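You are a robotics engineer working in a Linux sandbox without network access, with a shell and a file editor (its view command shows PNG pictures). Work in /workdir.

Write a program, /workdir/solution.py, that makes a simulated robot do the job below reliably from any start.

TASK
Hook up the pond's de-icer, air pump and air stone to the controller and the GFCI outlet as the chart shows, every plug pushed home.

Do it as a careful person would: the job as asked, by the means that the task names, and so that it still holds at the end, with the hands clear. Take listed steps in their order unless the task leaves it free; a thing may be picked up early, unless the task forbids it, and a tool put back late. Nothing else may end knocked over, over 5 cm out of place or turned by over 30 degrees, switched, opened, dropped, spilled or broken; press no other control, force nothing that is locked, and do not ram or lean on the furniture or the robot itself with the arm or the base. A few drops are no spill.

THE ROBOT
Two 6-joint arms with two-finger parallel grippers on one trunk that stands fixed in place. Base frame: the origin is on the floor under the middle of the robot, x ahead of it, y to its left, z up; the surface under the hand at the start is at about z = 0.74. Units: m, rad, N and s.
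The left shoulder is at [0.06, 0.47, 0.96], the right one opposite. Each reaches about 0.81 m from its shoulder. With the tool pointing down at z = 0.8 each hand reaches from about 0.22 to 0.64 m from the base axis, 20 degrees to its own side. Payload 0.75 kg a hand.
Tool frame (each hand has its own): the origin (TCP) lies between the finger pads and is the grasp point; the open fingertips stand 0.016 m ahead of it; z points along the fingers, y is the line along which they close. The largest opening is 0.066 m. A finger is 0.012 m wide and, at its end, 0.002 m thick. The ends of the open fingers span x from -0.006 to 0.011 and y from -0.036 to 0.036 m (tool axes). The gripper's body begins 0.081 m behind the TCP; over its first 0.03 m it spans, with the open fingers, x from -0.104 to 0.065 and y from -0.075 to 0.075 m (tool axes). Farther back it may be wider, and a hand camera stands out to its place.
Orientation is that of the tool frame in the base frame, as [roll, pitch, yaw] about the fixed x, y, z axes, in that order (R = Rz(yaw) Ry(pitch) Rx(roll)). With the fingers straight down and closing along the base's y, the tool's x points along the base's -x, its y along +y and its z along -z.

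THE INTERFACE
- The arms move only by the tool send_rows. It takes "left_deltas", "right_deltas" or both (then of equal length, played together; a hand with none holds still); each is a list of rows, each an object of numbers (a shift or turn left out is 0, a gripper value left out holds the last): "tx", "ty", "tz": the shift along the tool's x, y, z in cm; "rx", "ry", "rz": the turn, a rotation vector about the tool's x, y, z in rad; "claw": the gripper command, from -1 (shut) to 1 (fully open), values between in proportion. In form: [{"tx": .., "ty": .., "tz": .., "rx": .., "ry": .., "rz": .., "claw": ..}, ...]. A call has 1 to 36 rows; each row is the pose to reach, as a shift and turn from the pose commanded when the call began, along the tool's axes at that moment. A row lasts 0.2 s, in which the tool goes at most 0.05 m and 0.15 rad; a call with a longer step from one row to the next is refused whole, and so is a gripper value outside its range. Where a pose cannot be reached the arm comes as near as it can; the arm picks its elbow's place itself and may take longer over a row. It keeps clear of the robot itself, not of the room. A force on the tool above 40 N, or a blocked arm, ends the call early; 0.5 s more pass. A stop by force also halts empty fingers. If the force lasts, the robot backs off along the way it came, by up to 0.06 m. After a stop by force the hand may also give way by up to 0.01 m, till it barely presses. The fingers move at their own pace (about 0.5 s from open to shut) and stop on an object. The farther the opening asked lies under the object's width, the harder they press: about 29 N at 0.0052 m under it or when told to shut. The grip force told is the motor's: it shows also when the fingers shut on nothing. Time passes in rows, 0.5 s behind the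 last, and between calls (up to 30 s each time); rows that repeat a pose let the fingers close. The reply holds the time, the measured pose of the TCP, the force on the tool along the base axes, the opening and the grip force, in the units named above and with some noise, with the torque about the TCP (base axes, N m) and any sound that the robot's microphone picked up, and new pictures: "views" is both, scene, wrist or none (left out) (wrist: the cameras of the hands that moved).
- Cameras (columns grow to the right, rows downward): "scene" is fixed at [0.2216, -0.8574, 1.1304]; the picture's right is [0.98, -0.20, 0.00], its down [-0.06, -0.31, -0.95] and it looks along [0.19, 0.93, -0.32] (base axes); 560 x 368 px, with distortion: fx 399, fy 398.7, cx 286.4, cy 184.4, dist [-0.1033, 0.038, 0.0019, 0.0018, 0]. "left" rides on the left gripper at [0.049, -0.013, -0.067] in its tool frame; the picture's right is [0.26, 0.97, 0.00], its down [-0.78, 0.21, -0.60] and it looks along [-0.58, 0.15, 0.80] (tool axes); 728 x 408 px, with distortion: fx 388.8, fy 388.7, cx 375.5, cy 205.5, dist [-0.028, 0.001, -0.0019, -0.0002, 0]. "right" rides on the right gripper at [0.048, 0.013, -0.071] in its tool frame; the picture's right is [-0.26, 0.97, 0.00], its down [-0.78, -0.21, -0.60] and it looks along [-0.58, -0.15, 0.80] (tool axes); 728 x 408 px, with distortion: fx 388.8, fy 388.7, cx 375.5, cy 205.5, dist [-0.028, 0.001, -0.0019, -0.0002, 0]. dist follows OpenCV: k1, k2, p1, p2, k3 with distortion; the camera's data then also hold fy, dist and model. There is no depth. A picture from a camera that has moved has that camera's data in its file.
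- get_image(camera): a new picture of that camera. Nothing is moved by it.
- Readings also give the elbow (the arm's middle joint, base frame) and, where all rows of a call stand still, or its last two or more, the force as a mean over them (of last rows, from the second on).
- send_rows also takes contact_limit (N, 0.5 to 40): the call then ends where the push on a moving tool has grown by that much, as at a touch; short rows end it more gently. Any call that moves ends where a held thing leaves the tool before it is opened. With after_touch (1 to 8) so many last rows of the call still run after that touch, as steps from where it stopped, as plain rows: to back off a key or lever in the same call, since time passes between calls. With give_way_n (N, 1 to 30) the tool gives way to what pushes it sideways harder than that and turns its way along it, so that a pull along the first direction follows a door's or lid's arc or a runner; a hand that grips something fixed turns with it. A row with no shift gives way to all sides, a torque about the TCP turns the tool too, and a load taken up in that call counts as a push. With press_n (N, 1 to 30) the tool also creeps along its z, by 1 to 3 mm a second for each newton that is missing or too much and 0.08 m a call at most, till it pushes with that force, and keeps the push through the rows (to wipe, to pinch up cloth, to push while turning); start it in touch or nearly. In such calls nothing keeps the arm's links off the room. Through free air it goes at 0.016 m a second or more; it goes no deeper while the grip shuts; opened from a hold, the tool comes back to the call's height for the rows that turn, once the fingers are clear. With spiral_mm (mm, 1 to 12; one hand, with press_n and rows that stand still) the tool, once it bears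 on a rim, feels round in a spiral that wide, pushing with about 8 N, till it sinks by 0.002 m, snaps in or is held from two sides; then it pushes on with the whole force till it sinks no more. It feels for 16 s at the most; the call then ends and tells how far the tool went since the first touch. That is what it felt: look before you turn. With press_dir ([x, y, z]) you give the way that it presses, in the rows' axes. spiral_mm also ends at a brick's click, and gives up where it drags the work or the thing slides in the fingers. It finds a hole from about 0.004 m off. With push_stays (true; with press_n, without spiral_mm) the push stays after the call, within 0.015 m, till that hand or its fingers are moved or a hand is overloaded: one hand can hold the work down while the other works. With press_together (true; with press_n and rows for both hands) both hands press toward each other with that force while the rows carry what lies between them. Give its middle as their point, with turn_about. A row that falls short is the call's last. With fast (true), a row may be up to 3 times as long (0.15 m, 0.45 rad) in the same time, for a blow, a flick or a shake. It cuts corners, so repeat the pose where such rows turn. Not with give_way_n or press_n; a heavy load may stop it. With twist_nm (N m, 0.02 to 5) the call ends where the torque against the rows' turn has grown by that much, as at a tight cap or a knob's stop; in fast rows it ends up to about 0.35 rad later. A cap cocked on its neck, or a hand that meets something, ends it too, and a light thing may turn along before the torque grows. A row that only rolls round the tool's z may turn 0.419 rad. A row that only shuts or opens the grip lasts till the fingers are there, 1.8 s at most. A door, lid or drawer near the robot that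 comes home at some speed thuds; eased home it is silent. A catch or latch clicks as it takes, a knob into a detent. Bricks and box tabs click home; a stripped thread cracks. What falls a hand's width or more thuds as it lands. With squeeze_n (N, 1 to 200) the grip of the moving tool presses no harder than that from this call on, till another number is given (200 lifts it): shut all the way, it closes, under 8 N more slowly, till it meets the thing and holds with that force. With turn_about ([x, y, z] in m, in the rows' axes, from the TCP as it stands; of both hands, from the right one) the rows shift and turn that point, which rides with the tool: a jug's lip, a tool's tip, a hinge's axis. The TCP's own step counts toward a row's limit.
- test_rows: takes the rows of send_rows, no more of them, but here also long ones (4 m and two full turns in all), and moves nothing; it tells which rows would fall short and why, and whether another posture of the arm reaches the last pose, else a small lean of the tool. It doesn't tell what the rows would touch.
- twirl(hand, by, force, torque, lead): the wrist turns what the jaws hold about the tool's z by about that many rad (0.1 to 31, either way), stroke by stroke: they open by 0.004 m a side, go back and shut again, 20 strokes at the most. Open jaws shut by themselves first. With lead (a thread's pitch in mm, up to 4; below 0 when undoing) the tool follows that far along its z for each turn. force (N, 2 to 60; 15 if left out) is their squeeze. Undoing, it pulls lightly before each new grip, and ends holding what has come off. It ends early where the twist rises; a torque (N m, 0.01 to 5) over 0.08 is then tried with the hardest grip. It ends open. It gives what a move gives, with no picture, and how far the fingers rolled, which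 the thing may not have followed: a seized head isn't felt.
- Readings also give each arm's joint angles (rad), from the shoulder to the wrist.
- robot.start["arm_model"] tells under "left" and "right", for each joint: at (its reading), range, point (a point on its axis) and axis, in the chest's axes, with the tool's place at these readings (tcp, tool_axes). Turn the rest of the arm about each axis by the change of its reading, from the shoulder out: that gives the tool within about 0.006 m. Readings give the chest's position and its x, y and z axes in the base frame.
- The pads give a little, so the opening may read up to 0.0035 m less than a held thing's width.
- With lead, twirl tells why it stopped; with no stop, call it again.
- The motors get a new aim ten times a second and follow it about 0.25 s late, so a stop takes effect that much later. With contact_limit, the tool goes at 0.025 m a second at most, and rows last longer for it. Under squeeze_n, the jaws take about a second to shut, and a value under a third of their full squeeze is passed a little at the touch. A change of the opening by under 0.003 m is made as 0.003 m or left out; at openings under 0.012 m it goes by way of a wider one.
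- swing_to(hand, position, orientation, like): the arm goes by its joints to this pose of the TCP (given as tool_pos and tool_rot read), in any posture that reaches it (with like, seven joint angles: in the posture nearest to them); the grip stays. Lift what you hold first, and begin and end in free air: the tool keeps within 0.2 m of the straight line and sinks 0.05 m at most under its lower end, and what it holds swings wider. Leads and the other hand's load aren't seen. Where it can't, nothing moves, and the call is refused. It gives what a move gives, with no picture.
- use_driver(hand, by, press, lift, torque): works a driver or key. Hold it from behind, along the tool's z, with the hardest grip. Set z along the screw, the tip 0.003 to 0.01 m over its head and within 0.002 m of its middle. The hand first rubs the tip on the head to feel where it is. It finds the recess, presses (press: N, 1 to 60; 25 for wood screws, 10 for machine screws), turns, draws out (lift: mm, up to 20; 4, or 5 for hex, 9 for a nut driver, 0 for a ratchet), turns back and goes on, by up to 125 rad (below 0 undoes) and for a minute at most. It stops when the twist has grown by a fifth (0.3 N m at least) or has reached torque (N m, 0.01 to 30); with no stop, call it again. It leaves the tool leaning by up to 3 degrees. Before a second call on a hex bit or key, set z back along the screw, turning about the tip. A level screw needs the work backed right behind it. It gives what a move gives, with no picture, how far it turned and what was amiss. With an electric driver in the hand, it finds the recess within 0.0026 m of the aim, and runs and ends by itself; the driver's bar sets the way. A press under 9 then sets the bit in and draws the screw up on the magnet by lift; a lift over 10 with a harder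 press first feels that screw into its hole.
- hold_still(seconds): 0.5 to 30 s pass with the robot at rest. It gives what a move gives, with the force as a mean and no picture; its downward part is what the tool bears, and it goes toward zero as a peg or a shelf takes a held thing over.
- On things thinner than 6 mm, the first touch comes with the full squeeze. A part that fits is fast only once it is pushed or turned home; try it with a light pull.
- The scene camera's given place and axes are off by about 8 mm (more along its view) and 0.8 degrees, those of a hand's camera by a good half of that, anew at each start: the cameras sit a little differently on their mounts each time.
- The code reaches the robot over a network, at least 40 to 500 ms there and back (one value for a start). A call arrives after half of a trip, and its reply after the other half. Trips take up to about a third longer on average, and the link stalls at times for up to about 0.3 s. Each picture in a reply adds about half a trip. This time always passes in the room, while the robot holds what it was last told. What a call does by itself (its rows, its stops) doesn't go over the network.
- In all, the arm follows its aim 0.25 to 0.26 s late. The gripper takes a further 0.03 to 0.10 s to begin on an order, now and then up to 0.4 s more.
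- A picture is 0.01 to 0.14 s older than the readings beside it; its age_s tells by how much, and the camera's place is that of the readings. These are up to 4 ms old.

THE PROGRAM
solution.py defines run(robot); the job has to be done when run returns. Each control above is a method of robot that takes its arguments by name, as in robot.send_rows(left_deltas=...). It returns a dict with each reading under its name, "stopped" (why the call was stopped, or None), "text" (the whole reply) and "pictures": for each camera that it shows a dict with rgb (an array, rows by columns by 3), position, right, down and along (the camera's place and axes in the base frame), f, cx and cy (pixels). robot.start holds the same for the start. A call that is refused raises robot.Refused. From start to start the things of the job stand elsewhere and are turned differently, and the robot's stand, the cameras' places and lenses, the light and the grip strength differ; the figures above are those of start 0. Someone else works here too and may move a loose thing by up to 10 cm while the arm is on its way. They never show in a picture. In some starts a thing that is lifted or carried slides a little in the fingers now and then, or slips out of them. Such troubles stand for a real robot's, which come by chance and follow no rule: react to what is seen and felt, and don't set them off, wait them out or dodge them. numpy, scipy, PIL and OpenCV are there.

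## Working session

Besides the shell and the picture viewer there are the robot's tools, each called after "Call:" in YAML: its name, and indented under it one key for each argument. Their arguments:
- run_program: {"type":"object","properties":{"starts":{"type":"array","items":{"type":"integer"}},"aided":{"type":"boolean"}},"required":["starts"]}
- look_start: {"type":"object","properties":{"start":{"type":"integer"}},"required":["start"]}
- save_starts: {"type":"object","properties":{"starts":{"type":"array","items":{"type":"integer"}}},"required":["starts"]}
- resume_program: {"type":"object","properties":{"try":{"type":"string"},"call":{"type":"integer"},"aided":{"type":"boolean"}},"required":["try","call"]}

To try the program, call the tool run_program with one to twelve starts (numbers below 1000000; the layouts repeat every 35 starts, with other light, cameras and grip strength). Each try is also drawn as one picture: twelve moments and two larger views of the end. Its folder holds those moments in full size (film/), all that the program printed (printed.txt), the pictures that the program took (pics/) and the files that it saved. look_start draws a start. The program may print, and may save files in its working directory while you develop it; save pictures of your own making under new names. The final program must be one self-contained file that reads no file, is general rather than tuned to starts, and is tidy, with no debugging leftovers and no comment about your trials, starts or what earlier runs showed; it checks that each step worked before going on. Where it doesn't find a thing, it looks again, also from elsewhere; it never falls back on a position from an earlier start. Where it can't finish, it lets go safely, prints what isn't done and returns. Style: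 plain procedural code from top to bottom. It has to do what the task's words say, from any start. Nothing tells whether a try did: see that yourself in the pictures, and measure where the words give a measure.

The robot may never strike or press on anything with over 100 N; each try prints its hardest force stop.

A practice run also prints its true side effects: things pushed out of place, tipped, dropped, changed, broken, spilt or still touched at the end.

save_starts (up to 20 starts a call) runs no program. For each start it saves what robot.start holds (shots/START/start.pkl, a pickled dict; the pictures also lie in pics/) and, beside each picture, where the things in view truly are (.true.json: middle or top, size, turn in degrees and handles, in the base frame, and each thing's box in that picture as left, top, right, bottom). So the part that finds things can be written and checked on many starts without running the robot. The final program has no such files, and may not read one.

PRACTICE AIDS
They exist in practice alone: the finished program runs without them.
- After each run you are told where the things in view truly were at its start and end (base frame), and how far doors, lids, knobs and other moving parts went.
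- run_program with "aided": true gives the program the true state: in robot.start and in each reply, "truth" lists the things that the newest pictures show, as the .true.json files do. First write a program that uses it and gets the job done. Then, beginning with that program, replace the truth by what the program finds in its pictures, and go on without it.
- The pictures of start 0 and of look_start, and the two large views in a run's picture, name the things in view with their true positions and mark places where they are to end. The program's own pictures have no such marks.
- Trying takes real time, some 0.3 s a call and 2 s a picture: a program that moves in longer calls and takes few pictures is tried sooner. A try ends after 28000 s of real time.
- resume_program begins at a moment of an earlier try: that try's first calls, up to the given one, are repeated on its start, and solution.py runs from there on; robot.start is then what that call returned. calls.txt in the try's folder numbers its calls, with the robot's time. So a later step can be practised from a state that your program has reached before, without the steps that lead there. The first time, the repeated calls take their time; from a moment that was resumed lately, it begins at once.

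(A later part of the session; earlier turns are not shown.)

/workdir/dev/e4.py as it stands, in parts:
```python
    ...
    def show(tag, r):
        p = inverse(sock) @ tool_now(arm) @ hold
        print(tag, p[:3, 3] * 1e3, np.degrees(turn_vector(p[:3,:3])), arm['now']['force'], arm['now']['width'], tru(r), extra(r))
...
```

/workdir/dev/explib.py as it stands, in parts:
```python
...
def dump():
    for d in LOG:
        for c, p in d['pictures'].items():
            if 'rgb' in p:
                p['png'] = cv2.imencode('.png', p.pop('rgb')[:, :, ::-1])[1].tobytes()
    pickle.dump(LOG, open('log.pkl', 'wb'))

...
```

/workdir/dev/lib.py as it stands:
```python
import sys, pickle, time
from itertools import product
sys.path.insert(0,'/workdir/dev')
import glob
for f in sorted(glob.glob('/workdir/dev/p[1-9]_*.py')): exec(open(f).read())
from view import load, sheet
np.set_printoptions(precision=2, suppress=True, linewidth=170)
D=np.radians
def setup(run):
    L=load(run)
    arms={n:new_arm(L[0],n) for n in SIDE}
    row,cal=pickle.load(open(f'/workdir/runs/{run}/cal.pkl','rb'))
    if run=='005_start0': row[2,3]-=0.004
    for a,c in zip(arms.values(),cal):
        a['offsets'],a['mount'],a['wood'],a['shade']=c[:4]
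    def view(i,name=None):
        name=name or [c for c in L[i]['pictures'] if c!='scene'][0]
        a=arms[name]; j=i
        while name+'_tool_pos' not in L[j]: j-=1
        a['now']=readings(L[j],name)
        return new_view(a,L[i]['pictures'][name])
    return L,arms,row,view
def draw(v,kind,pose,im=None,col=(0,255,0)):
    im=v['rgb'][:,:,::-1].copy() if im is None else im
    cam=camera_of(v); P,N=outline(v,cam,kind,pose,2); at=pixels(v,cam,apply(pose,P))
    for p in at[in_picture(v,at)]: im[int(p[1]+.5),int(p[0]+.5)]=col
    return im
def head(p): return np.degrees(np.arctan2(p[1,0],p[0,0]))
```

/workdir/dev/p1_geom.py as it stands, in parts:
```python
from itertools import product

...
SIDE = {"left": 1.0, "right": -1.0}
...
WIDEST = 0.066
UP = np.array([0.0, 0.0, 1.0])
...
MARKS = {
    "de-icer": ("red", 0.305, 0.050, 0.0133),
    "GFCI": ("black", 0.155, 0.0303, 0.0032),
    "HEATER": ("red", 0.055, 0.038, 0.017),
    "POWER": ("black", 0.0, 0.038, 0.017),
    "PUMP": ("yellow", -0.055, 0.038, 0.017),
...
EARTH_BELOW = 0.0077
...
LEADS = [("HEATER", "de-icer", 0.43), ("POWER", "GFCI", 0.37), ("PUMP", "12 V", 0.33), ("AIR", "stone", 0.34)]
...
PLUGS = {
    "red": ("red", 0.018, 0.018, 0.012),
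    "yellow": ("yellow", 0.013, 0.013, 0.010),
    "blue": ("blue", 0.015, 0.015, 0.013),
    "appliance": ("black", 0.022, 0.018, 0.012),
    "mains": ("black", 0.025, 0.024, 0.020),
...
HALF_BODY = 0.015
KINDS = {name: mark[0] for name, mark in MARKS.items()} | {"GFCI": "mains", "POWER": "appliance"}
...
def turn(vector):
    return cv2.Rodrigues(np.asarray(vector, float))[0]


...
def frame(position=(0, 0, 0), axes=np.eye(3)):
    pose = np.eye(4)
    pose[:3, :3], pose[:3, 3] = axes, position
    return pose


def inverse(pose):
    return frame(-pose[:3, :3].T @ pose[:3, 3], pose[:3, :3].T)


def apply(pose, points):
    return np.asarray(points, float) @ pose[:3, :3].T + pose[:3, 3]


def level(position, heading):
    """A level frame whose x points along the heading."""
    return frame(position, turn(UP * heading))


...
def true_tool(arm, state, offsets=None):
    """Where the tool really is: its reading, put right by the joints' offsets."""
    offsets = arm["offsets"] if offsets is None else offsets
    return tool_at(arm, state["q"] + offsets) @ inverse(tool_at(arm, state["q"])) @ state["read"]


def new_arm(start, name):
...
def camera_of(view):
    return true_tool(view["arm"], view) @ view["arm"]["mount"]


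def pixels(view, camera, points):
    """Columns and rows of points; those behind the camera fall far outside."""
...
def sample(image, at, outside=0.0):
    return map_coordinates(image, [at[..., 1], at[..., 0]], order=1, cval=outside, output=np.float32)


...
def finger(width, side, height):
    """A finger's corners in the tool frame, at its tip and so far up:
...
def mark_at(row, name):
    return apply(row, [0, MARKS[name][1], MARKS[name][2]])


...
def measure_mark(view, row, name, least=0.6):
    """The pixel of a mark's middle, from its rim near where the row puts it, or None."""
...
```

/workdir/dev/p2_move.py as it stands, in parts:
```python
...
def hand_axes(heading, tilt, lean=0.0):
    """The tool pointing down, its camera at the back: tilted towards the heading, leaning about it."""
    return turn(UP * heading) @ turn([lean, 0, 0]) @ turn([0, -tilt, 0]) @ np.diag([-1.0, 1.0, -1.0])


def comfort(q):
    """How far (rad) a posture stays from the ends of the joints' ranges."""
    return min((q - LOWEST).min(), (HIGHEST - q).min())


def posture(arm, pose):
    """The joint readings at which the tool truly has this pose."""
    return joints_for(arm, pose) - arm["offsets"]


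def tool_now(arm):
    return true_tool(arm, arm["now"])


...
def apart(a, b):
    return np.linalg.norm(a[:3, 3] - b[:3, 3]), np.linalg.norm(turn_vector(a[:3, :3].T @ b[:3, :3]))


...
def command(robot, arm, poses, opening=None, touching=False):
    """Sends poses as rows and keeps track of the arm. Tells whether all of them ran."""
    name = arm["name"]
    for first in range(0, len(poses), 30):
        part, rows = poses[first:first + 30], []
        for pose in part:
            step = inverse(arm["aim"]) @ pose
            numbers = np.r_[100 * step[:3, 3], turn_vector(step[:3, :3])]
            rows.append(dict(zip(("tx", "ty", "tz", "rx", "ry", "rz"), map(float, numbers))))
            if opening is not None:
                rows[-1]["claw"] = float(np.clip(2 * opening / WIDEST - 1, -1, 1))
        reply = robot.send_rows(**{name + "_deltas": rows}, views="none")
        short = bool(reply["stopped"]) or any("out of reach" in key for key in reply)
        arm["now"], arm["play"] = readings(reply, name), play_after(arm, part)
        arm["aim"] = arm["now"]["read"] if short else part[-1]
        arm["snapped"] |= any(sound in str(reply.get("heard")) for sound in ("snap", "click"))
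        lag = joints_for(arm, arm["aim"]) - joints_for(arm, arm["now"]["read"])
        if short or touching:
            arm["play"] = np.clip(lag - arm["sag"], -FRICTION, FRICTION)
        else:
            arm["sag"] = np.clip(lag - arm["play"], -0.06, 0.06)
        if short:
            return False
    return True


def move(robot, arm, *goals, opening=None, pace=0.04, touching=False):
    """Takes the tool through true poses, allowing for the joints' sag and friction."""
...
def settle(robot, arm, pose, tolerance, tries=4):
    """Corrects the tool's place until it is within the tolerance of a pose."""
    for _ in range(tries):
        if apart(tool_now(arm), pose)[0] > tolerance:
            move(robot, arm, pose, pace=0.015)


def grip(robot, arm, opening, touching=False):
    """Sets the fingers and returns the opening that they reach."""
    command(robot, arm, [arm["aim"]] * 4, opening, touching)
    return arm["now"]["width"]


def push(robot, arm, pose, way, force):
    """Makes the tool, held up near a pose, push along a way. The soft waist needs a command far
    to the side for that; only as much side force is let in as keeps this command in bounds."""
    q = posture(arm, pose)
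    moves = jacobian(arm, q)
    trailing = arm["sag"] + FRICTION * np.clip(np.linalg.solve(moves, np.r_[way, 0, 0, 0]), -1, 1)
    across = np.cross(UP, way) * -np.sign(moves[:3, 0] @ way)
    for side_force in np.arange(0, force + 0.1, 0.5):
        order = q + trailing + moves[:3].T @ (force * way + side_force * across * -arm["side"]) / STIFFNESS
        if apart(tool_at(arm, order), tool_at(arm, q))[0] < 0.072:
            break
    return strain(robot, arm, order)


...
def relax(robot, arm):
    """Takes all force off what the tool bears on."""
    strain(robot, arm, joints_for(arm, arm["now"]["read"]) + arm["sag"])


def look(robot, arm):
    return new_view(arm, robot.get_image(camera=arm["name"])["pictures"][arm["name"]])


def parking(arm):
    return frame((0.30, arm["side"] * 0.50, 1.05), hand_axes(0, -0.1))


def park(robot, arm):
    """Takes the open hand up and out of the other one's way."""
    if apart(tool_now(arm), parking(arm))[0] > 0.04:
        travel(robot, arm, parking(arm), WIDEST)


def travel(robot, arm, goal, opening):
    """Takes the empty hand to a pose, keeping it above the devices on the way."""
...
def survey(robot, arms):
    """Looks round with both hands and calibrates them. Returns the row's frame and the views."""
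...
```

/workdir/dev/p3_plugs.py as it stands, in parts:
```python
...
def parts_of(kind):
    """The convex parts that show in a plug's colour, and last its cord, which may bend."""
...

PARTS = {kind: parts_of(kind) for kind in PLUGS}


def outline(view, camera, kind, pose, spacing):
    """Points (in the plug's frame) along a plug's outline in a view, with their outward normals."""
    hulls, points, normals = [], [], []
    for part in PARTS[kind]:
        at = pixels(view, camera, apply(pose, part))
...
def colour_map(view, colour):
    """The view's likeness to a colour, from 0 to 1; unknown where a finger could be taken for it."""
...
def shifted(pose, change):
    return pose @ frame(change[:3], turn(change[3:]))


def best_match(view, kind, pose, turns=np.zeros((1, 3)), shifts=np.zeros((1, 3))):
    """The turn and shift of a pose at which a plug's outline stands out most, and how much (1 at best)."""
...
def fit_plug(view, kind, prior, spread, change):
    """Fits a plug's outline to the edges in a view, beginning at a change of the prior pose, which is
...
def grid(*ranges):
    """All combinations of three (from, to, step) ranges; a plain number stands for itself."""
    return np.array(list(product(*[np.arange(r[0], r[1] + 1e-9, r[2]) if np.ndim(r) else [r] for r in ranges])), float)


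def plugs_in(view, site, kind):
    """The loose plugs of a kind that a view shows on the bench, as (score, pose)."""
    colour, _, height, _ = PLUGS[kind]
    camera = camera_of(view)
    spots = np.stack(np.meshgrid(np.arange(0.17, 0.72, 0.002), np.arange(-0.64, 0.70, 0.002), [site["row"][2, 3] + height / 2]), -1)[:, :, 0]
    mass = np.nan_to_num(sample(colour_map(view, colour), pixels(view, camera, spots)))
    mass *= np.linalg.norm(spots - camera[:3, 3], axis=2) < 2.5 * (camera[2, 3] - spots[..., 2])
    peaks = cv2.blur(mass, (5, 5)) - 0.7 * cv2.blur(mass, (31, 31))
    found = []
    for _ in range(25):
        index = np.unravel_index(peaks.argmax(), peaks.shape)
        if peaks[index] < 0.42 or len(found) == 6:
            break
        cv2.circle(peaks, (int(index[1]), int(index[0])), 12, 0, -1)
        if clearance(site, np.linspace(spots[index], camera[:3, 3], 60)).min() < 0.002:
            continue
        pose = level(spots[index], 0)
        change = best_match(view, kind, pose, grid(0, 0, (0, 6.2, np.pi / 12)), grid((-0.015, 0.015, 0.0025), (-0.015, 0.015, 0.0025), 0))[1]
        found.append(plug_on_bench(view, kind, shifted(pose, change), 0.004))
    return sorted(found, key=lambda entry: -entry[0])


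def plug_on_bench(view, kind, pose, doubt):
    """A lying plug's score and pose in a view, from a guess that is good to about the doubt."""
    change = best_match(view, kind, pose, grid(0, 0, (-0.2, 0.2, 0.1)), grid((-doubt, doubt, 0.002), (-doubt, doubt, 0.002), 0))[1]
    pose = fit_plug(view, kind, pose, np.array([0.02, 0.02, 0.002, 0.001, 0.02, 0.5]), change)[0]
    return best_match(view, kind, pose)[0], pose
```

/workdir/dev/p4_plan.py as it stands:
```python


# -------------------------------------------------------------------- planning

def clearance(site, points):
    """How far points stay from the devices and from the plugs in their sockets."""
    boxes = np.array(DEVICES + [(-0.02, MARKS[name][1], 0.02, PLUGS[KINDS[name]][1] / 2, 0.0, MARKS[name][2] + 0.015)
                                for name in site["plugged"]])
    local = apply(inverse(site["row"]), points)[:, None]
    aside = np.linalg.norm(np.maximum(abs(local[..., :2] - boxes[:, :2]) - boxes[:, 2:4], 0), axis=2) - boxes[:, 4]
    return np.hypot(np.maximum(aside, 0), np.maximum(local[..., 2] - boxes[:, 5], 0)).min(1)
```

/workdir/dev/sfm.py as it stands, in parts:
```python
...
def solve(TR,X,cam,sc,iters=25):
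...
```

```bash
cd /workdir; python3 - <<'E'
s=open('/workdir/dev/p3_plugs.py').read()
a=s.index('        pose = level(spots[index], 0)')
s=s[:a]+'''        pose = level(spots[index], 0)
        pose = shifted(pose, best_match(view, kind, pose, grid(0, 0, (0, 6.2, np.pi / 12)), grid(WIDE, WIDE, 0))[1])
        found.append(max((plug_on_bench(view, kind, pose @ level((0, 0, 0), flip), 0.004) for flip in (0, np.pi)), key=first))
    return [(score, pose) for score, pose in sorted(found, key=first, reverse=True) if clearance(site, pose[None, :3, 3])[0] > 0.003]


def plug_on_bench(view, kind, pose, doubt):
    """A lying plug's score and pose in a view, from a guess that is good to about the doubt."""
    change = best_match(view, kind, pose, grid(0, 0, (-0.2, 0.2, 0.1)), grid((-doubt, doubt, 0.002), (-doubt, doubt, 0.002), 0))[1]
    pose = fit_plug(view, kind, pose, np.array([0.02, 0.02, 0.002, 0.001, 0.02, 0.5]), change)[0]
    cord = sample(colour_map(view, PLUGS[kind][0]), pixels(view, camera_of(view), apply(pose, grid((-0.03, -0.018, 0.002), 0, 0))), 0.7)
    return best_match(view, kind, pose)[0] * (0.6 + 0.4 * min(np.nan_to_num(cord, nan=0.7).mean() / 0.8, 1)), pose


def plug_in_hand(view, kind, hold):
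    """The held plug's pose in the tool's frame, from a view and its pose as last known; None if it doesn't show."""
    tool = true_tool(view["arm"], view)
    prior = tool @ hold
    near = best_match(view, kind, prior, grid(0, (-0.04, 0.04, 0.04), 0), grid((-0.002, 0.002, 0.001), 0, 0))
    far = best_match(view, kind, prior, grid(0, (-0.6, 0.6, 0.06), 0), grid((-0.014, 0.014, 0.001), 0, (-0.01, 0.006, 0.001)))
    slid = far[0] > near[0] + 0.12
    spread = [0.006, 0.0003, 0.004, 0.001, 0.3, 0.02] if slid else [0.003, 0.0003, 0.001, 0.001, 0.04, 0.02]
    pose, share = fit_plug(view, kind, prior, np.array(spread), (far if slid else near)[1])
    return inverse(tool) @ pose if share > 0.45 else None
'''
s=s.replace('''PARTS = {kind: parts_of(kind) for kind in PLUGS}
''','''PARTS = {kind: parts_of(kind) for kind in PLUGS}
WIDE = (-0.015, 0.015, 0.0025)


def first(entry):
    return entry[0]
''').replace('peaks[index] < 0.42','peaks[index] < 0.5')
open('/workdir/dev/p3_plugs.py','w').write(s)
s=open('/workdir/dev/p2_move.py').read()
s=s.replace('''    across = np.cross(UP, way) * -np.sign(moves[:3, 0] @ way)
''','''    across = np.cross(UP, way) * np.sign(pose[1, 3] - arm["shoulder"][1])
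''').replace("side_force * across * -arm[\"side\"]","side_force * across")
s=s.replace("for first in range(0, len(poses), 30):\n        part, rows = poses[first:first + 30], []","for begin in range(0, len(poses), 30):\n        part, rows = poses[begin:begin + 30], []")
open('/workdir/dev/p2_move.py','w').write(s)
E
cat >> dev/p4_plan.py <<'E'


@lru_cache(maxsize=None)
def hand_points(opening):
    """Points on the hand's underside, in the tool's frame: fingers, rail, camera and bracket."""
    plates = [(-0.0013 - 0.39 * up, 0.0085 + 0.27 * up, opening / 2 + 0.002 + 0.443 * up, 0.016 - up) for up in np.arange(0, 0.062, 0.01)]
    plates += [(-0.032, 0.025, 0.076, -0.08), (-0.032, 0.025, 0.076, -0.1), (0.03, 0.065, 0.023, -0.07), (-0.115, -0.04, 0.028, -0.095)]
    return np.array([(x, y, z) for low, high, half, z in plates
                     for x in np.linspace(low, high, int((high - low) / 0.02) + 2) for y in np.linspace(-half, half, int(half / 0.007) + 2)])


def awkwardness(site, arm, pose, opening):
    """What a tool pose costs for being near the arm's limits or near the devices; infinite if it won't do."""
    ease = comfort(posture(arm, pose))
    if ease < 0.01:
        return np.inf
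    points = apply(pose, hand_points(opening))
    body = points[hand_points(opening)[:, 2] < -0.06]
    room = min(clearance(site, points).min(), body[:, 2].min() - site["row"][2, 3] - 0.015)
    return np.inf if room < 0.002 else 4 * max(1 - ease / 0.3, 0) ** 2 + 5 * max(1 - room / 0.012, 0) ** 2


def seat_of(site, socket):
    """The pose of a plug that is home in a socket."""
    _, left, high, _ = MARKS[socket]
    return site["row"] @ frame((-HALF_BODY, left, high + (EARTH_BELOW if socket == "GFCI" else 0)))


def is_round(kind):
    return PLUGS[kind][0] != "black"


def rolled(pose, angle):
    return pose @ frame(axes=turn([angle, 0, 0]))


def lying(site, pose, kind):
    """The level pose on the bench under a pose."""
    return level(np.r_[pose[:2, 3], site["row"][2, 3] + PLUGS[kind][2] / 2], np.arctan2(pose[1, 0], pose[0, 0]))


def grasp_of(kind, plug, tilt, lean, along):
    """For a lying plug: the tool's pose with a fingertip on the bench, the plug's pose in the shut
    hand and the opening to come with. A square plug rolls up to lie flat between leaning pads."""
    _, width, height, _ = PLUGS[kind]
    axes, span, middle = hand_axes(0, tilt, lean), width, height / 2
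    if not is_round(kind):
        span = width * np.cos(lean) + height * abs(np.sin(lean))
        middle = (height * np.cos(lean) + width * abs(np.sin(lean))) / 2
    lowest = min((finger(width, side, 0)[0] @ axes[2]).min() for side in (-1, 1))
    depth = (middle + lowest - 0.003 * axes[2, 0]) / axes[2, 2]
    hold = frame((0.003, 0, depth), hand_axes(0, tilt).T) @ frame((-along, 0, 0))
    return rolled(frame(UP * (middle - height / 2)) @ plug, lean) @ inverse(hold), hold, round(span + 0.01, 3)


def hover_over(grasp):
    return grasp @ frame((0.01, 0, -0.04))


def grasps_for(site, kind, plug):
    """The best way to pick a lying plug up, for each arm and tilt that has one."""
    ways = []
    for arm, tilt in product(site["arms"], np.radians(np.arange(-10, 41, 5))):
        options = []
        for lean in np.radians(np.arange(-30, 31, 5)):
            grasp, hold, opening = grasp_of(kind, plug, tilt, lean, -0.003)
            cost = awkwardness(site, arm, grasp, opening)
            if cost < np.inf:
                cost += awkwardness(site, arm, hover_over(grasp), opening) / 2 + (lean / (0.3 if is_round(kind) else 0.22)) ** 2
                options.append({"cost": cost + ((tilt - 0.35) / 0.2) ** 2, "arm": arm, "tilt": tilt, "lean": lean, "along": -0.003, "hold": hold})
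        ways += sorted(options, key=lambda way: way["cost"])[:1]
    return [way for way in ways if way["cost"] < np.inf]


def way_in(site, socket, arm, hold):
    """The cost of plugging a held plug in, and the best roll of the plug for it."""
    kind, seat, options = KINDS[socket], seat_of(site, socket), []
    opening = PLUGS[kind][1] + 0.008
    for roll in np.radians(np.arange(-20, 21, 10) if is_round(kind) else [0]):
        cost = sum(awkwardness(site, arm, rolled(seat @ frame((-back, 0, 0)), roll) @ inverse(hold), opening) for back in (0, 0.065))
        options.append((cost + (roll / 0.3) ** 2 + 10 * abs(seat[1, 3] - arm["shoulder"][1]), roll))
    return min(options)


def direct_plan(site, socket, grasps):
    """The cost and the grasp of the best way from the bench straight into a socket."""
    return min([(way["cost"] + way_in(site, socket, way["arm"], way["hold"])[0], way) for way in grasps] + [(np.inf, None)], key=first)


def rest_for(site, socket, grasps):
    """The cost, the grasp and the place for laying a plug down where it is easy to take to its socket."""
    kind, options = KINDS[socket], [(np.inf, None, None)]
    others = [pose[:3, 3] for name, pose in site["loose"].items() if name != socket]
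    for back, aside, heading in product((0.11, 0.16, 0.21), (-0.12, -0.06, 0, 0.06, 0.12), (-0.7, 0, 0.7)):
        place = lying(site, seat_of(site, socket) @ level((-back, aside, 0), heading), kind)
        crowding = sum(max(1 - np.linalg.norm(other - place[:3, 3]) / 0.09, 0) * 20 for other in others)
        again = [{"cost": awkwardness(site, arm, grasp_of(kind, place, tilt, 0, -0.003)[0], 0.035), "arm": arm,
                  "hold": grasp_of(kind, place, tilt, 0, -0.003)[1]} for arm in site["arms"] for tilt in (0.35, 0.55)]
        cost = min(direct_plan(site, socket, [way for way in again if way["cost"] < np.inf])[0], 30) + crowding + 15 * abs(aside) + abs(heading)
        options += [(cost + way["cost"] + awkwardness(site, way["arm"], place @ inverse(way["hold"]), 0.035), way, place) for way in grasps]
    return min(options, key=first)
E
cat > dev/p5_act.py <<'E'


# ---------------------------------------------------------------- finding plugs

def mate_of(socket):
    """The socket at the other end of a socket's lead, and the distance between that lead's plugs."""
    for inner, outer, length in LEADS:
        if socket in (inner, outer):
            return (outer if socket == inner else inner), length


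def good_plugs(view, site, kind):
    """The poses of the plugs of a kind that clearly show in a view."""
    found = [entry for entry in plugs_in(view, site, kind) if entry[0] > 0.72]
    if found and not is_round(kind):
        rivals = plugs_in(view, site, "mains" if kind == "appliance" else "appliance")
        found = [(score, pose) for score, pose in found
                 if not any(other > score and apart(pose, there)[0] < 0.025 for other, there in rivals)]
    return found


def note_plugs(site, views):
    """Notes where the survey shows the plug for each socket."""
    for inner, outer, _ in LEADS:
        found = {kind: sorted((entry for view in views for entry in good_plugs(view, site, kind)), key=first, reverse=True)
                 for kind in {KINDS[inner], KINDS[outer]}}
        ends = [pose for _, pose in found[KINDS[inner]][:1]]
        ends += [pose for _, pose in found[KINDS[outer]] if all(apart(pose, end)[0] > 0.05 for end in ends)][:1]
        sockets = [inner, outer] if found[KINDS[inner]] else [outer]
        if KINDS[inner] == KINDS[outer] and ends:
            outward = np.sign(MARKS[outer][1])
            ends.sort(key=lambda pose: outward * pose[1, 3])
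        site["loose"].update(zip(sockets, ends))


def use(robot, site, arm):
    """Clears the way for one arm."""
    for other in site["arms"]:
        if other is not arm:
            park(robot, other)


def look_at(robot, site, point, distance, tilt, heading=0.0):
    """A view of a point, from about a distance and between the open fingers of the hand that has it easiest."""
    options = []
    for arm, turned, tipped, scale in product(site["arms"], (0, -0.5, 0.5), (0, 0.2, 0.4), (1.0, 0.8, 1.3)):
        axes = hand_axes(heading + turned, tilt + tipped)
        pose = frame(point - axes @ (arm["mount"][:3, 3] + scale * distance * np.array([-0.45, 0, 0.89])), axes)
        cost = awkwardness(site, arm, pose, WIDEST) + abs(turned) + 3 * tipped + 4 * abs(scale - 1)
        cost += 0.5 * (apart(tool_now(arm), parking(arm))[0] < 0.04) + 2 * abs(point[1] - arm["shoulder"][1])
        options.append((cost, arm, pose))
    cost, arm, pose = min(options, key=first)
    if cost == np.inf:
        return None
    use(robot, site, arm)
    travel(robot, arm, pose, WIDEST)
    return look(robot, arm)


def find_plug(robot, site, socket):
    """Looks for a socket's plug: first where it should lie, then all over the bench. None if it doesn't show."""
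    kind, (mate, length) = KINDS[socket], mate_of(socket)
    front = lying(site, seat_of(site, socket) @ frame((-0.13, 0, 0)), kind)
    expected = site["loose"].get(socket, front)[:3, 3]
    anchor = lying(site, seat_of(site, mate) @ frame((-0.06, 0, 0)), kind)[:3, 3]
    if mate in site["plugged"]:
        expected = anchor + (expected - anchor) * min(1, (length - 0.09) / np.linalg.norm(expected - anchor))
    sweep = [np.array([x, y, expected[2]]) for x in (0.43, 0.28) for y in np.arange(-0.45, 0.56, 0.2)]
    sweep.sort(key=lambda point: np.linalg.norm(point - expected))
    for number, point in enumerate([expected, expected] + sweep):
        view = look_at(robot, site, point, 0.24 if number == 1 else 0.3, -0.25, -np.sign(point[1]) * (number == 1))
        poses = [pose for _, pose in good_plugs(view, site, kind)] if view else []
        if mate in site["plugged"]:
            poses = [pose for pose in poses if np.linalg.norm(pose[:3, 3] - anchor) < length + 0.05]
        elif mate in site["loose"] and KINDS[mate] == kind and number < 6:
            poses = [pose for pose in poses if np.linalg.norm(pose[:3, 3] - expected) < apart(pose, site["loose"][mate])[0]]
        if poses:
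            site["loose"][socket] = poses[0]
            return poses[0]
    return None


# --------------------------------------------------------------- handling plugs

def holding(arm, kind):
    return abs(arm["now"]["width"] - PLUGS[kind][1] + 0.001) < 0.0025


def touch_down(robot, arm, pose):
    """Lowers the tool to about a pose, until the bench holds it up."""
    for depth in np.arange(0.002, 0.013, 0.002):
        move(robot, arm, frame(-UP * depth) @ pose, pace=0.008, touching=True)
        if tool_now(arm)[2, 3] - pose[2, 3] + depth > 0.0025:
            break


def let_go(robot, arm, kind):
    """Opens the fingers a little and draws the hand back."""
    grip(robot, arm, max(PLUGS[kind][1], arm["now"]["width"]) + 0.009, touching=True)
    move(robot, arm, tool_now(arm) @ frame((0, 0, -0.055)), pace=0.02)


def pick_up(robot, site, kind, plug, way):
    """Picks a lying plug up. Returns its pose in the hand, or None with the hand empty."""
    arm, shape = way["arm"], (way["tilt"], way["lean"], way["along"])
    grasp, hold, opening = grasp_of(kind, plug, *shape)
    use(robot, site, arm)
    travel(robot, arm, hover_over(grasp), opening)
    score, plug = plug_on_bench(look(robot, arm), kind, plug, 0.008)
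    grasp = grasp_of(kind, level(plug[:3, 3], np.arctan2(plug[1, 0], plug[0, 0])), *shape)[0]
    if score < 0.6 or awkwardness(site, arm, grasp, opening) == np.inf:
        return None
    above = frame(UP * 0.004) @ grasp @ frame((0, 0, -0.004))
    move(robot, arm, grasp @ frame((0, 0, -0.028)), pace=0.02)
    settle(robot, arm, grasp @ frame((0, 0, -0.028)), 0.0015, 2)
    move(robot, arm, above, pace=0.012)
    settle(robot, arm, above, 0.0012, 2)
    touch_down(robot, arm, grasp)
    grip(robot, arm, 0, touching=True)
    if holding(arm, kind):
        hold = hold @ frame(((inverse(tool_now(arm) @ hold) @ plug)[0, 3], 0, 0))
        move(robot, arm, tool_now(arm) @ frame((0, 0, -0.03)), pace=0.012)
        seen = plug_in_hand(look(robot, arm), kind, hold) if holding(arm, kind) else None
        if seen is not None:
            return seen
        move(robot, arm, above, pace=0.012)
    let_go(robot, arm, kind)
    return None


def carry(robot, site, arm, hold, target):
    """Takes the held plug away from the devices, over the leads and down to a pose."""
    row, here = site["row"], tool_now(arm) @ hold
    goals = []
    for pose in (here, target):
        x, y, _ = apply(inverse(row), pose[:3, 3])
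        goals.append(frame(apply(row, [min(x, -0.085), y, 0.068]), pose[:3, :3]) @ inverse(hold))
    move(robot, arm, *goals, target @ inverse(hold), pace=0.022)


def put_down(robot, site, socket, arm, hold, place):
    """Lays the held plug on the bench."""
    carry(robot, site, arm, hold, frame(UP * 0.012) @ place)
    touch_down(robot, arm, place @ inverse(hold))
    let_go(robot, arm, KINDS[socket])
    site["loose"][socket] = place


def aim_at(view, site, socket):
    """The seat of a socket, put right by where its mark shows in a view."""
    row, seat = site["row"], seat_of(site, socket)
    seen = measure_mark(view, row, socket, 0.35)
    if seen is None:
        return seat
    camera, middle = camera_of(view), mark_at(row, socket)
    slopes = (pixels(view, camera, middle + 0.001 * row[:3, 1:3].T) - pixels(view, camera, middle)).T / 0.001
    return seat @ frame(np.r_[0, np.linalg.solve(slopes, seen - pixels(view, camera, middle))])


def drive(robot, arm, kind, seat, hold):
    """Pushes the held plug straight along its seat's axis, harder whenever it lags, until it snaps home.
    Returns how deep its nose has got."""
    nose, force = PLUGS[kind][3], 0.0
    arm["snapped"] = False

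    def depth():
        return (inverse(seat) @ tool_now(arm) @ hold)[0, 3] + nose

    while force < 33 and not arm["snapped"]:
        before = depth()
        if before > nose + 0.003 or (force > 9 and before < 0.002) or arm["now"]["width"] < 0.003:
            break
        if not push(robot, arm, seat @ frame((before - nose + 0.0015, 0, 0)) @ inverse(hold), seat[:3, 0], force):
            break
        force += 2.0 if depth() - before < 0.001 else 0.0
    if arm["snapped"]:
        push(robot, arm, seat @ frame((depth() - nose + 0.001, 0, 0)) @ inverse(hold), seat[:3, 0], force)
    reached = depth()
    relax(robot, arm)
    return reached


def plug_in(robot, site, socket, arm, hold):
    """Takes the held plug to its socket and pushes it in. The hand ends empty. Tells whether it snapped home."""
    kind = KINDS[socket]
    nose, roll = PLUGS[kind][3], way_in(site, socket, arm, hold)[1]
    before = rolled(seat_of(site, socket) @ frame((-0.065, 0, 0.003)), roll)
    carry(robot, site, arm, hold, before)
    for left, up in [(0, 0), (0, 0), (0, 1.5), (0, -1.5), (1.5, 0), (-1.5, 0), (0, 3), (0, -3)]:
        if not holding(arm, kind):
            break
        view = look(robot, arm)
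        hold = plug_in_hand(view, kind, hold) if plug_in_hand(view, kind, hold) is not None else hold
        cost, roll = way_in(site, socket, arm, hold)
        if cost == np.inf:
            break
        seat = rolled(aim_at(view, site, socket) @ frame((0, left / 1000, up / 1000)), roll)
        for back in (0.012, 0.008, 0.005, 0.003):
            goal = seat @ frame((-nose - back, 0, 0)) @ inverse(hold)
            move(robot, arm, goal, pace=0.012)
        settle(robot, arm, goal, 0.0005, 5)
        depth = drive(robot, arm, kind, seat, hold)
        if arm["snapped"] or depth > 0.003:
            let_go(robot, arm, kind)
            site["plugged"].add(socket)
            site["loose"].pop(socket, None)
            return arm["snapped"]
        move(robot, arm, before @ inverse(hold), pace=0.015)
    place = rest_for(site, socket, [{"cost": 0, "arm": arm, "hold": hold}])[2]
    if holding(arm, kind) and place is not None:
        put_down(robot, site, socket, arm, hold, place)
    else:
        let_go(robot, arm, kind)
    return False


def connect(robot, site, socket):
    """Finds a socket's plug and plugs it in, laying it down first where it lies awkwardly."""
    kind = KINDS[socket]
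    for _ in range(5):
        plug = find_plug(robot, site, socket)
        if plug is None:
            return False
        plug = lying(site, plug, kind)
        grasps = grasps_for(site, kind, plug)
        cost, way = direct_plan(site, socket, grasps)
        place = None
        if cost > 16:
            _, way, place = rest_for(site, socket, grasps)
        if way is None:
            return False
        hold = pick_up(robot, site, kind, plug, way)
        if hold is not None and place is not None:
            put_down(robot, site, socket, way["arm"], hold, place)
        elif hold is not None:
            home = plug_in(robot, site, socket, way["arm"], hold)
            if socket in site["plugged"]:
                return home
    return False


def run(robot):
    arms = [new_arm(robot.start, name) for name in SIDE]
    row, views = survey(robot, arms)
    site = {"arms": arms, "row": row, "plugged": set(), "loose": {}}
    note_plugs(site, [view for view in views if view["read"][2, 3] > 0.95])
    inner = sorted((lead[0] for lead in LEADS), key=lambda socket: -site["loose"].get(socket, np.eye(4))[0, 3])
    for socket in inner + ["GFCI", "de-icer", "12 V", "stone"]:
        print(socket, connect(robot, site, socket))
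    for arm in arms:
        park(robot, arm)
E
sed -i 's/^from itertools import product$/from functools import lru_cache\nfrom itertools import product/' dev/p1_geom.py
cat > dev/logger.py <<'E'


# ---- development only
import pickle, time, traceback
LOG = []
TAG = ['']
NOTES = []
np.set_printoptions(precision=1, suppress=True, linewidth=200)


def say(*a):
    NOTES.append(f'{len(LOG) - 1:4d} ' + ' '.join(str(x) for x in a))


class Spy:
    def __init__(self, robot):
        self.robot, self.Refused, self.start = robot, robot.Refused, robot.start
        self.keep('start', {}, robot.start)

    def keep(self, name, args, r):
        d = {k: v for k, v in r.items() if k not in ('pictures', 'text')}
        d['pictures'] = {}
        for c, p in (r.get('pictures') or {}).items():
            p = dict(p)
            p['png'] = cv2.imencode('.png', np.asarray(p.pop('rgb'))[:, :, ::-1])[1].tobytes()
            d['pictures'][c] = p
        d.update(call=name, args=args, tag=TAG[0], marks=[])
        LOG.append(d)
        odd = {k: v for k, v in r.items() if (k in ('stopped', 'heard') or 'reach' in k or 'short' in k) and v}
        if odd: say('   !!', odd)
        return r

    def __getattr__(self, name):
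        return lambda **k: self.keep(name, k, getattr(self.robot, name)(**k))


def _p(p):
    return None if p is None else f'{p[:3, 3] * 1e3} h{np.degrees(np.arctan2(p[1, 0], p[0, 0])):.0f} p{np.degrees(np.arcsin(p[2, 0])):.1f}'


def _h(h):
    return None if h is None else f'{h[:3, 3] * 1e3} tilt{np.degrees(np.arcsin(h[2, 0])):.1f} yaw{np.degrees(np.arcsin(h[1, 0])):.1f}'


def _way(w):
    return None if w is None else f"{w['arm']['name']} " + ' '.join(f'{k}{np.degrees(w[k]):.0f}' for k in ('tilt', 'lean') if k in w) + f" along{w.get('along', 0) * 1e3:.0f} c{w['cost']:.1f}"


DEPTH = []


def spy(name, after=None, before=None, only_under=None):
    if name not in globals(): return
    f = globals()[name]
    def g(*a, **k):
        on = only_under is None or (DEPTH and DEPTH[-1] in only_under)
        if before and on: before(*a, **k)
        DEPTH.append(name)
        try: r = f(*a, **k)
        finally: DEPTH.pop()
        if after and on: after(r, *a, **k)
        return r
    globals()[name] = g


def _mark(kind, pose):
    if pose is not None: LOG[-1]['marks'].append((kind, pose))


def _cal(r, arms, views):
    say('cal', None if r[0] is None else _p(r[0]), [sum(s[0]['arm'] is a for s in r[1]) for a in arms], [(np.degrees(a['offsets']), a['mount'][:3, 3] * 1e3) for a in arms])
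    pickle.dump((r[0], [(a['offsets'], a['mount'], a['wood'], a['shade']) for a in arms]), open('cal.pkl', 'wb'))


def _rel(arm, seat, hold):
    return (inverse(seat) @ tool_now(arm) @ hold)[:3, 3] * 1e3


STEPS = []
spy('calibrate', _cal)
spy('find_fingers', lambda r, a, v: r or say('FINGERS NOT FITTED', a['name']))
spy('note_plugs', lambda r, site, v: [say('  loose', k, _p(p)) for k, p in site['loose'].items()])
spy('connect', lambda r, robot, site, socket, *a: say('=>', socket, r, f"t={LOG[-1].get('time_s')}"), lambda robot, site, socket, *a: (TAG.__setitem__(0, socket), say('==', socket)))
spy('good_plugs', lambda r, view, site, kind: ([_mark(kind, p) for s, p in r], say('  sees', view['arm']['name'], [f'{s:.2f} {_p(p)}' for s, p in r[:3]])), only_under=['find_plug'])
spy('find_plug')
spy('plugs_in')
spy('rest_for', lambda r, *a: say('  rest', f'{r[0]:.1f}', _way(r[1]), _p(r[2])))
spy('direct_plan', lambda r, *a: say('  direct', f'{r[0]:.1f}', _way(r[1])), only_under=['connect'])
spy('pick_up', lambda r, *a: say('  picked', _h(r)))
spy('plug_on_bench', lambda r, view, kind, pose, *a: (_mark(kind, r[1]), say('  hover', f'{r[0]:.2f}', _p(r[1]), 'moved', (r[1] - pose)[:3, 3] * 1e3)), only_under=['pick_up'])
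spy('touch_down', lambda r, robot, arm, pose: say('  touch', (tool_now(arm) - pose)[:3, 3] * 1e3, arm['now']['force']))
spy('grip', lambda r, robot, arm, opening, **k: opening == 0 and say('  grip', r))
spy('best_match', lambda r, *a: STEPS.append(f'{r[0]:.2f}{r[1][[0, 2, 4]] * [1e3, 1e3, 57]}'), only_under=['plug_in_hand'])
spy('fit_plug', lambda r, *a: STEPS.append(f'share{r[1]:.2f}'), only_under=['plug_in_hand'])
spy('plug_in_hand', lambda r, view, kind, hold, *a: (r is None or _mark(kind, true_tool(view['arm'], view) @ r), say('  in hand', _h(hold), '->', _h(r), ' '.join(STEPS))), lambda *a: STEPS.clear())
spy('aim_at', lambda r, view, site, socket: say('  aim', (inverse(seat_of(site, socket)) @ r)[1:3, 3] * 1e3))
spy('push', lambda r, robot, arm, pose, way, force: STEPS.append(f"{force:.0f}:{_rel(arm, *CUR)[0]:.1f}/{-arm['now']['force'][0]:.0f}"))
CUR = []
spy('drive', lambda r, robot, arm, kind, seat, hold, *a: say('  drive', ' '.join(STEPS), 'end', _rel(arm, seat, hold), 'snap' if arm['snapped'] else 'NO SNAP'),
    lambda robot, arm, kind, seat, hold, *a: (STEPS.clear(), CUR.__setitem__(slice(None), (seat, hold)), say('  start', _rel(arm, seat, hold), 'q', arm['now']['q'])))
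spy('put_down', lambda r, *a: say('  put down'))
_run = run


def run(robot):
    t = time.process_time()
    try:
        _run(Spy(robot))
    except Exception:
        say(traceback.format_exc()); print(traceback.format_exc()[-600:])
    finally:
        say('cpu', round(time.process_time() - t))
        pickle.dump(LOG, open('log.pkl', 'wb'))
        open('notes.txt', 'w').write('\n'.join(NOTES) + '\n')
E
cat > dev/build.sh <<'E'
#!/bin/bash
# build.sh [final]
cd /workdir/dev
if [ "$1" = final ]; then cat p[1-9]_*.py > ../solution.py; else cat p[1-9]_*.py logger.py > ../solution.py; fi
python3 -m py_compile ../solution.py && wc -l ../solution.py
E
chmod +x dev/build.sh; dev/build.sh
cat > dev/t_plan.py <<'E'
exec(open('/workdir/dev/lib.py').read())
L,arms,row,view=setup('005_start0'); site={'arms':list(arms.values()),'row':row,'plugged':set(),'loose':{}}
t=time.time(); note_plugs(site,[view(i) for i in (3,4,5,13,14,15)]); print(time.time()-t)
for s,p in site['loose'].items():
    t=time.time(); g=grasps_for(site,KINDS[s],lying(site,p,KINDS[s])); c,w=direct_plan(site,s,g)
    f=lambda w: w and (w['arm']['name'],round(np.degrees(w['tilt'])),round(np.degrees(w['lean'])),round(w['cost'],1))
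    print(s,p[:3,3]*1e3,round(head(p)),round(c,1),f(w),w and way_in(site,s,w['arm'],w['hold']),round(time.time()-t,1))
    t=time.time(); c,w,pl=rest_for(site,s,g); print('    rest',round(c,1),f(w),pl[:3,3],head(pl),round(time.time()-t,1))
for i in (146,147,153,159):
    t=time.time(); h=plug_in_hand(view(i),'red',grasp_of('red',np.eye(4),D(20),0,-0.003)[1]); print(h[:3,3]*1e3,np.degrees(np.arcsin(h[2,0])),time.time()-t)
E
OMP_NUM_THREADS=1 python3 dev/t_plan.py
```

```text
1253 ../solution.py
10.23385500907898
HEATER [421.71  93.8  746.34] -90 3.8 ('left', 20, 0, np.float64(0.0)) (np.float64(3.7672693296697846), np.float64(0.0)) 0.1
    rest 3.7 ('left', 20, 0, np.float64(0.0)) [0.34 0.11 0.75] 0.04478132813137111 0.4
de-icer [421.83 524.03 746.67] 90 1.5 ('left', 20, 0, np.float64(0.0)) (np.float64(1.461560045478612), np.float64(0.0)) 0.1
    rest 2.2 ('left', 20, 0, np.float64(0.0)) [0.38 0.36 0.75] 40.15182698728899 0.2
POWER [466.54 117.59 746.66] -92 8.5 ('left', 15, 10, np.float64(2.9)) (np.float64(5.661639729747025), np.float64(0.0)) 0.1
    rest 6.5 ('left', 10, 15, np.float64(2.2)) [0.34 0.05 0.75] 0.04478132813137111 0.2
GFCI [481.56 483.35 749.74] 89 3.1 ('left', 20, -5, np.float64(0.2)) (np.float64(2.9885022284853244), np.float64(0.0)) 0.1
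    rest 3.1 ('left', 20, -5, np.float64(0.2)) [0.39 0.21 0.75] 0.04478132813137111 0.2
PUMP [480.39 -53.45 743.87] 93 7.7 ('right', 20, -20, np.float64(2.6)) (np.float64(5.095437114685767), np.float64(0.17453292519943295)) 0.1
    rest 7.3 ('right', 15, -20, np.float64(2.3)) [ 0.39 -0.    0.74] 0.04478132813137111 0.4
12 V [ 496.46 -381.73  743.49] -87 3.7 ('right', 20, 0, np.float64(0.0)) (np.float64(3.7093858064999083), np.float64(0.0)) 0.1
    rest 3.7 ('right', 20, 0, np.float64(0.0)) [ 0.39 -0.1   0.74] 0.04478132813137111 0.4
AIR [240.33  32.08 745.07] 104 3.2 ('right', 20, 0, np.float64(0.0)) (np.float64(3.225501776085961), np.float64(0.0)) 0.1
    rest 3.2 ('right', 20, 0, np.float64(0.0)) [ 0.39 -0.15  0.75] 0.04478132813137111 0.4
stone [ 318.45 -297.28  745.45] -77 2.1 ('right', 20, 0, np.float64(0.0)) (np.float64(2.063635494577893), np.float64(0.0)) 0.1
    rest 2.4 ('right', 20, 0, np.float64(0.0)) [ 0.39 -0.26  0.75] 0.04478132813137111 0.3
[ 3.22 -0.01  9.88] 20.856114711205112 0.0910036563873291
[ 3.24 -0.02  9.89] 20.936982315857197 0.08557844161987305
[ 3.14 -0.02 10.2 ] 20.117202227533433 0.08634233474731445
[ 3.12  0.02 10.43] 19.34633714719623 0.094879150390625
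```

```bash
cd /workdir && ls dev runs && wc -l dev/p*.py dev/logger.py solution.py
```

```text
dev:
boxes.py
build.sh
e1.py
e2.py
e3.py
e4.py
e5.py
errfit.py
explib.py
fingerfit.py
fingerfit2.py
grip.py
inhand.py
lib.py
logger.py
old_p1.py
old_p2.py
p1_geom.py
p2_move.py
p3_plugs.py
p4_plan.py
p5_act.py
pins.py
r159.py
rect.py
sfm.py
shape.py
shapefit.py
stiff.py
stiff2.py
t_cal.py
t_find.py
t_plan.py
view.py

runs:
002_start1
003_start0
004_start0
004_start12
005_start0
006_start0
007_start0
008_start0
   425 dev/p1_geom.py
   191 dev/p2_move.py
   160 dev/p3_plugs.py
   112 dev/p4_plan.py
   251 dev/p5_act.py
    28 dev/pins.py
   114 dev/logger.py
  1253 solution.py
  2534 total
```

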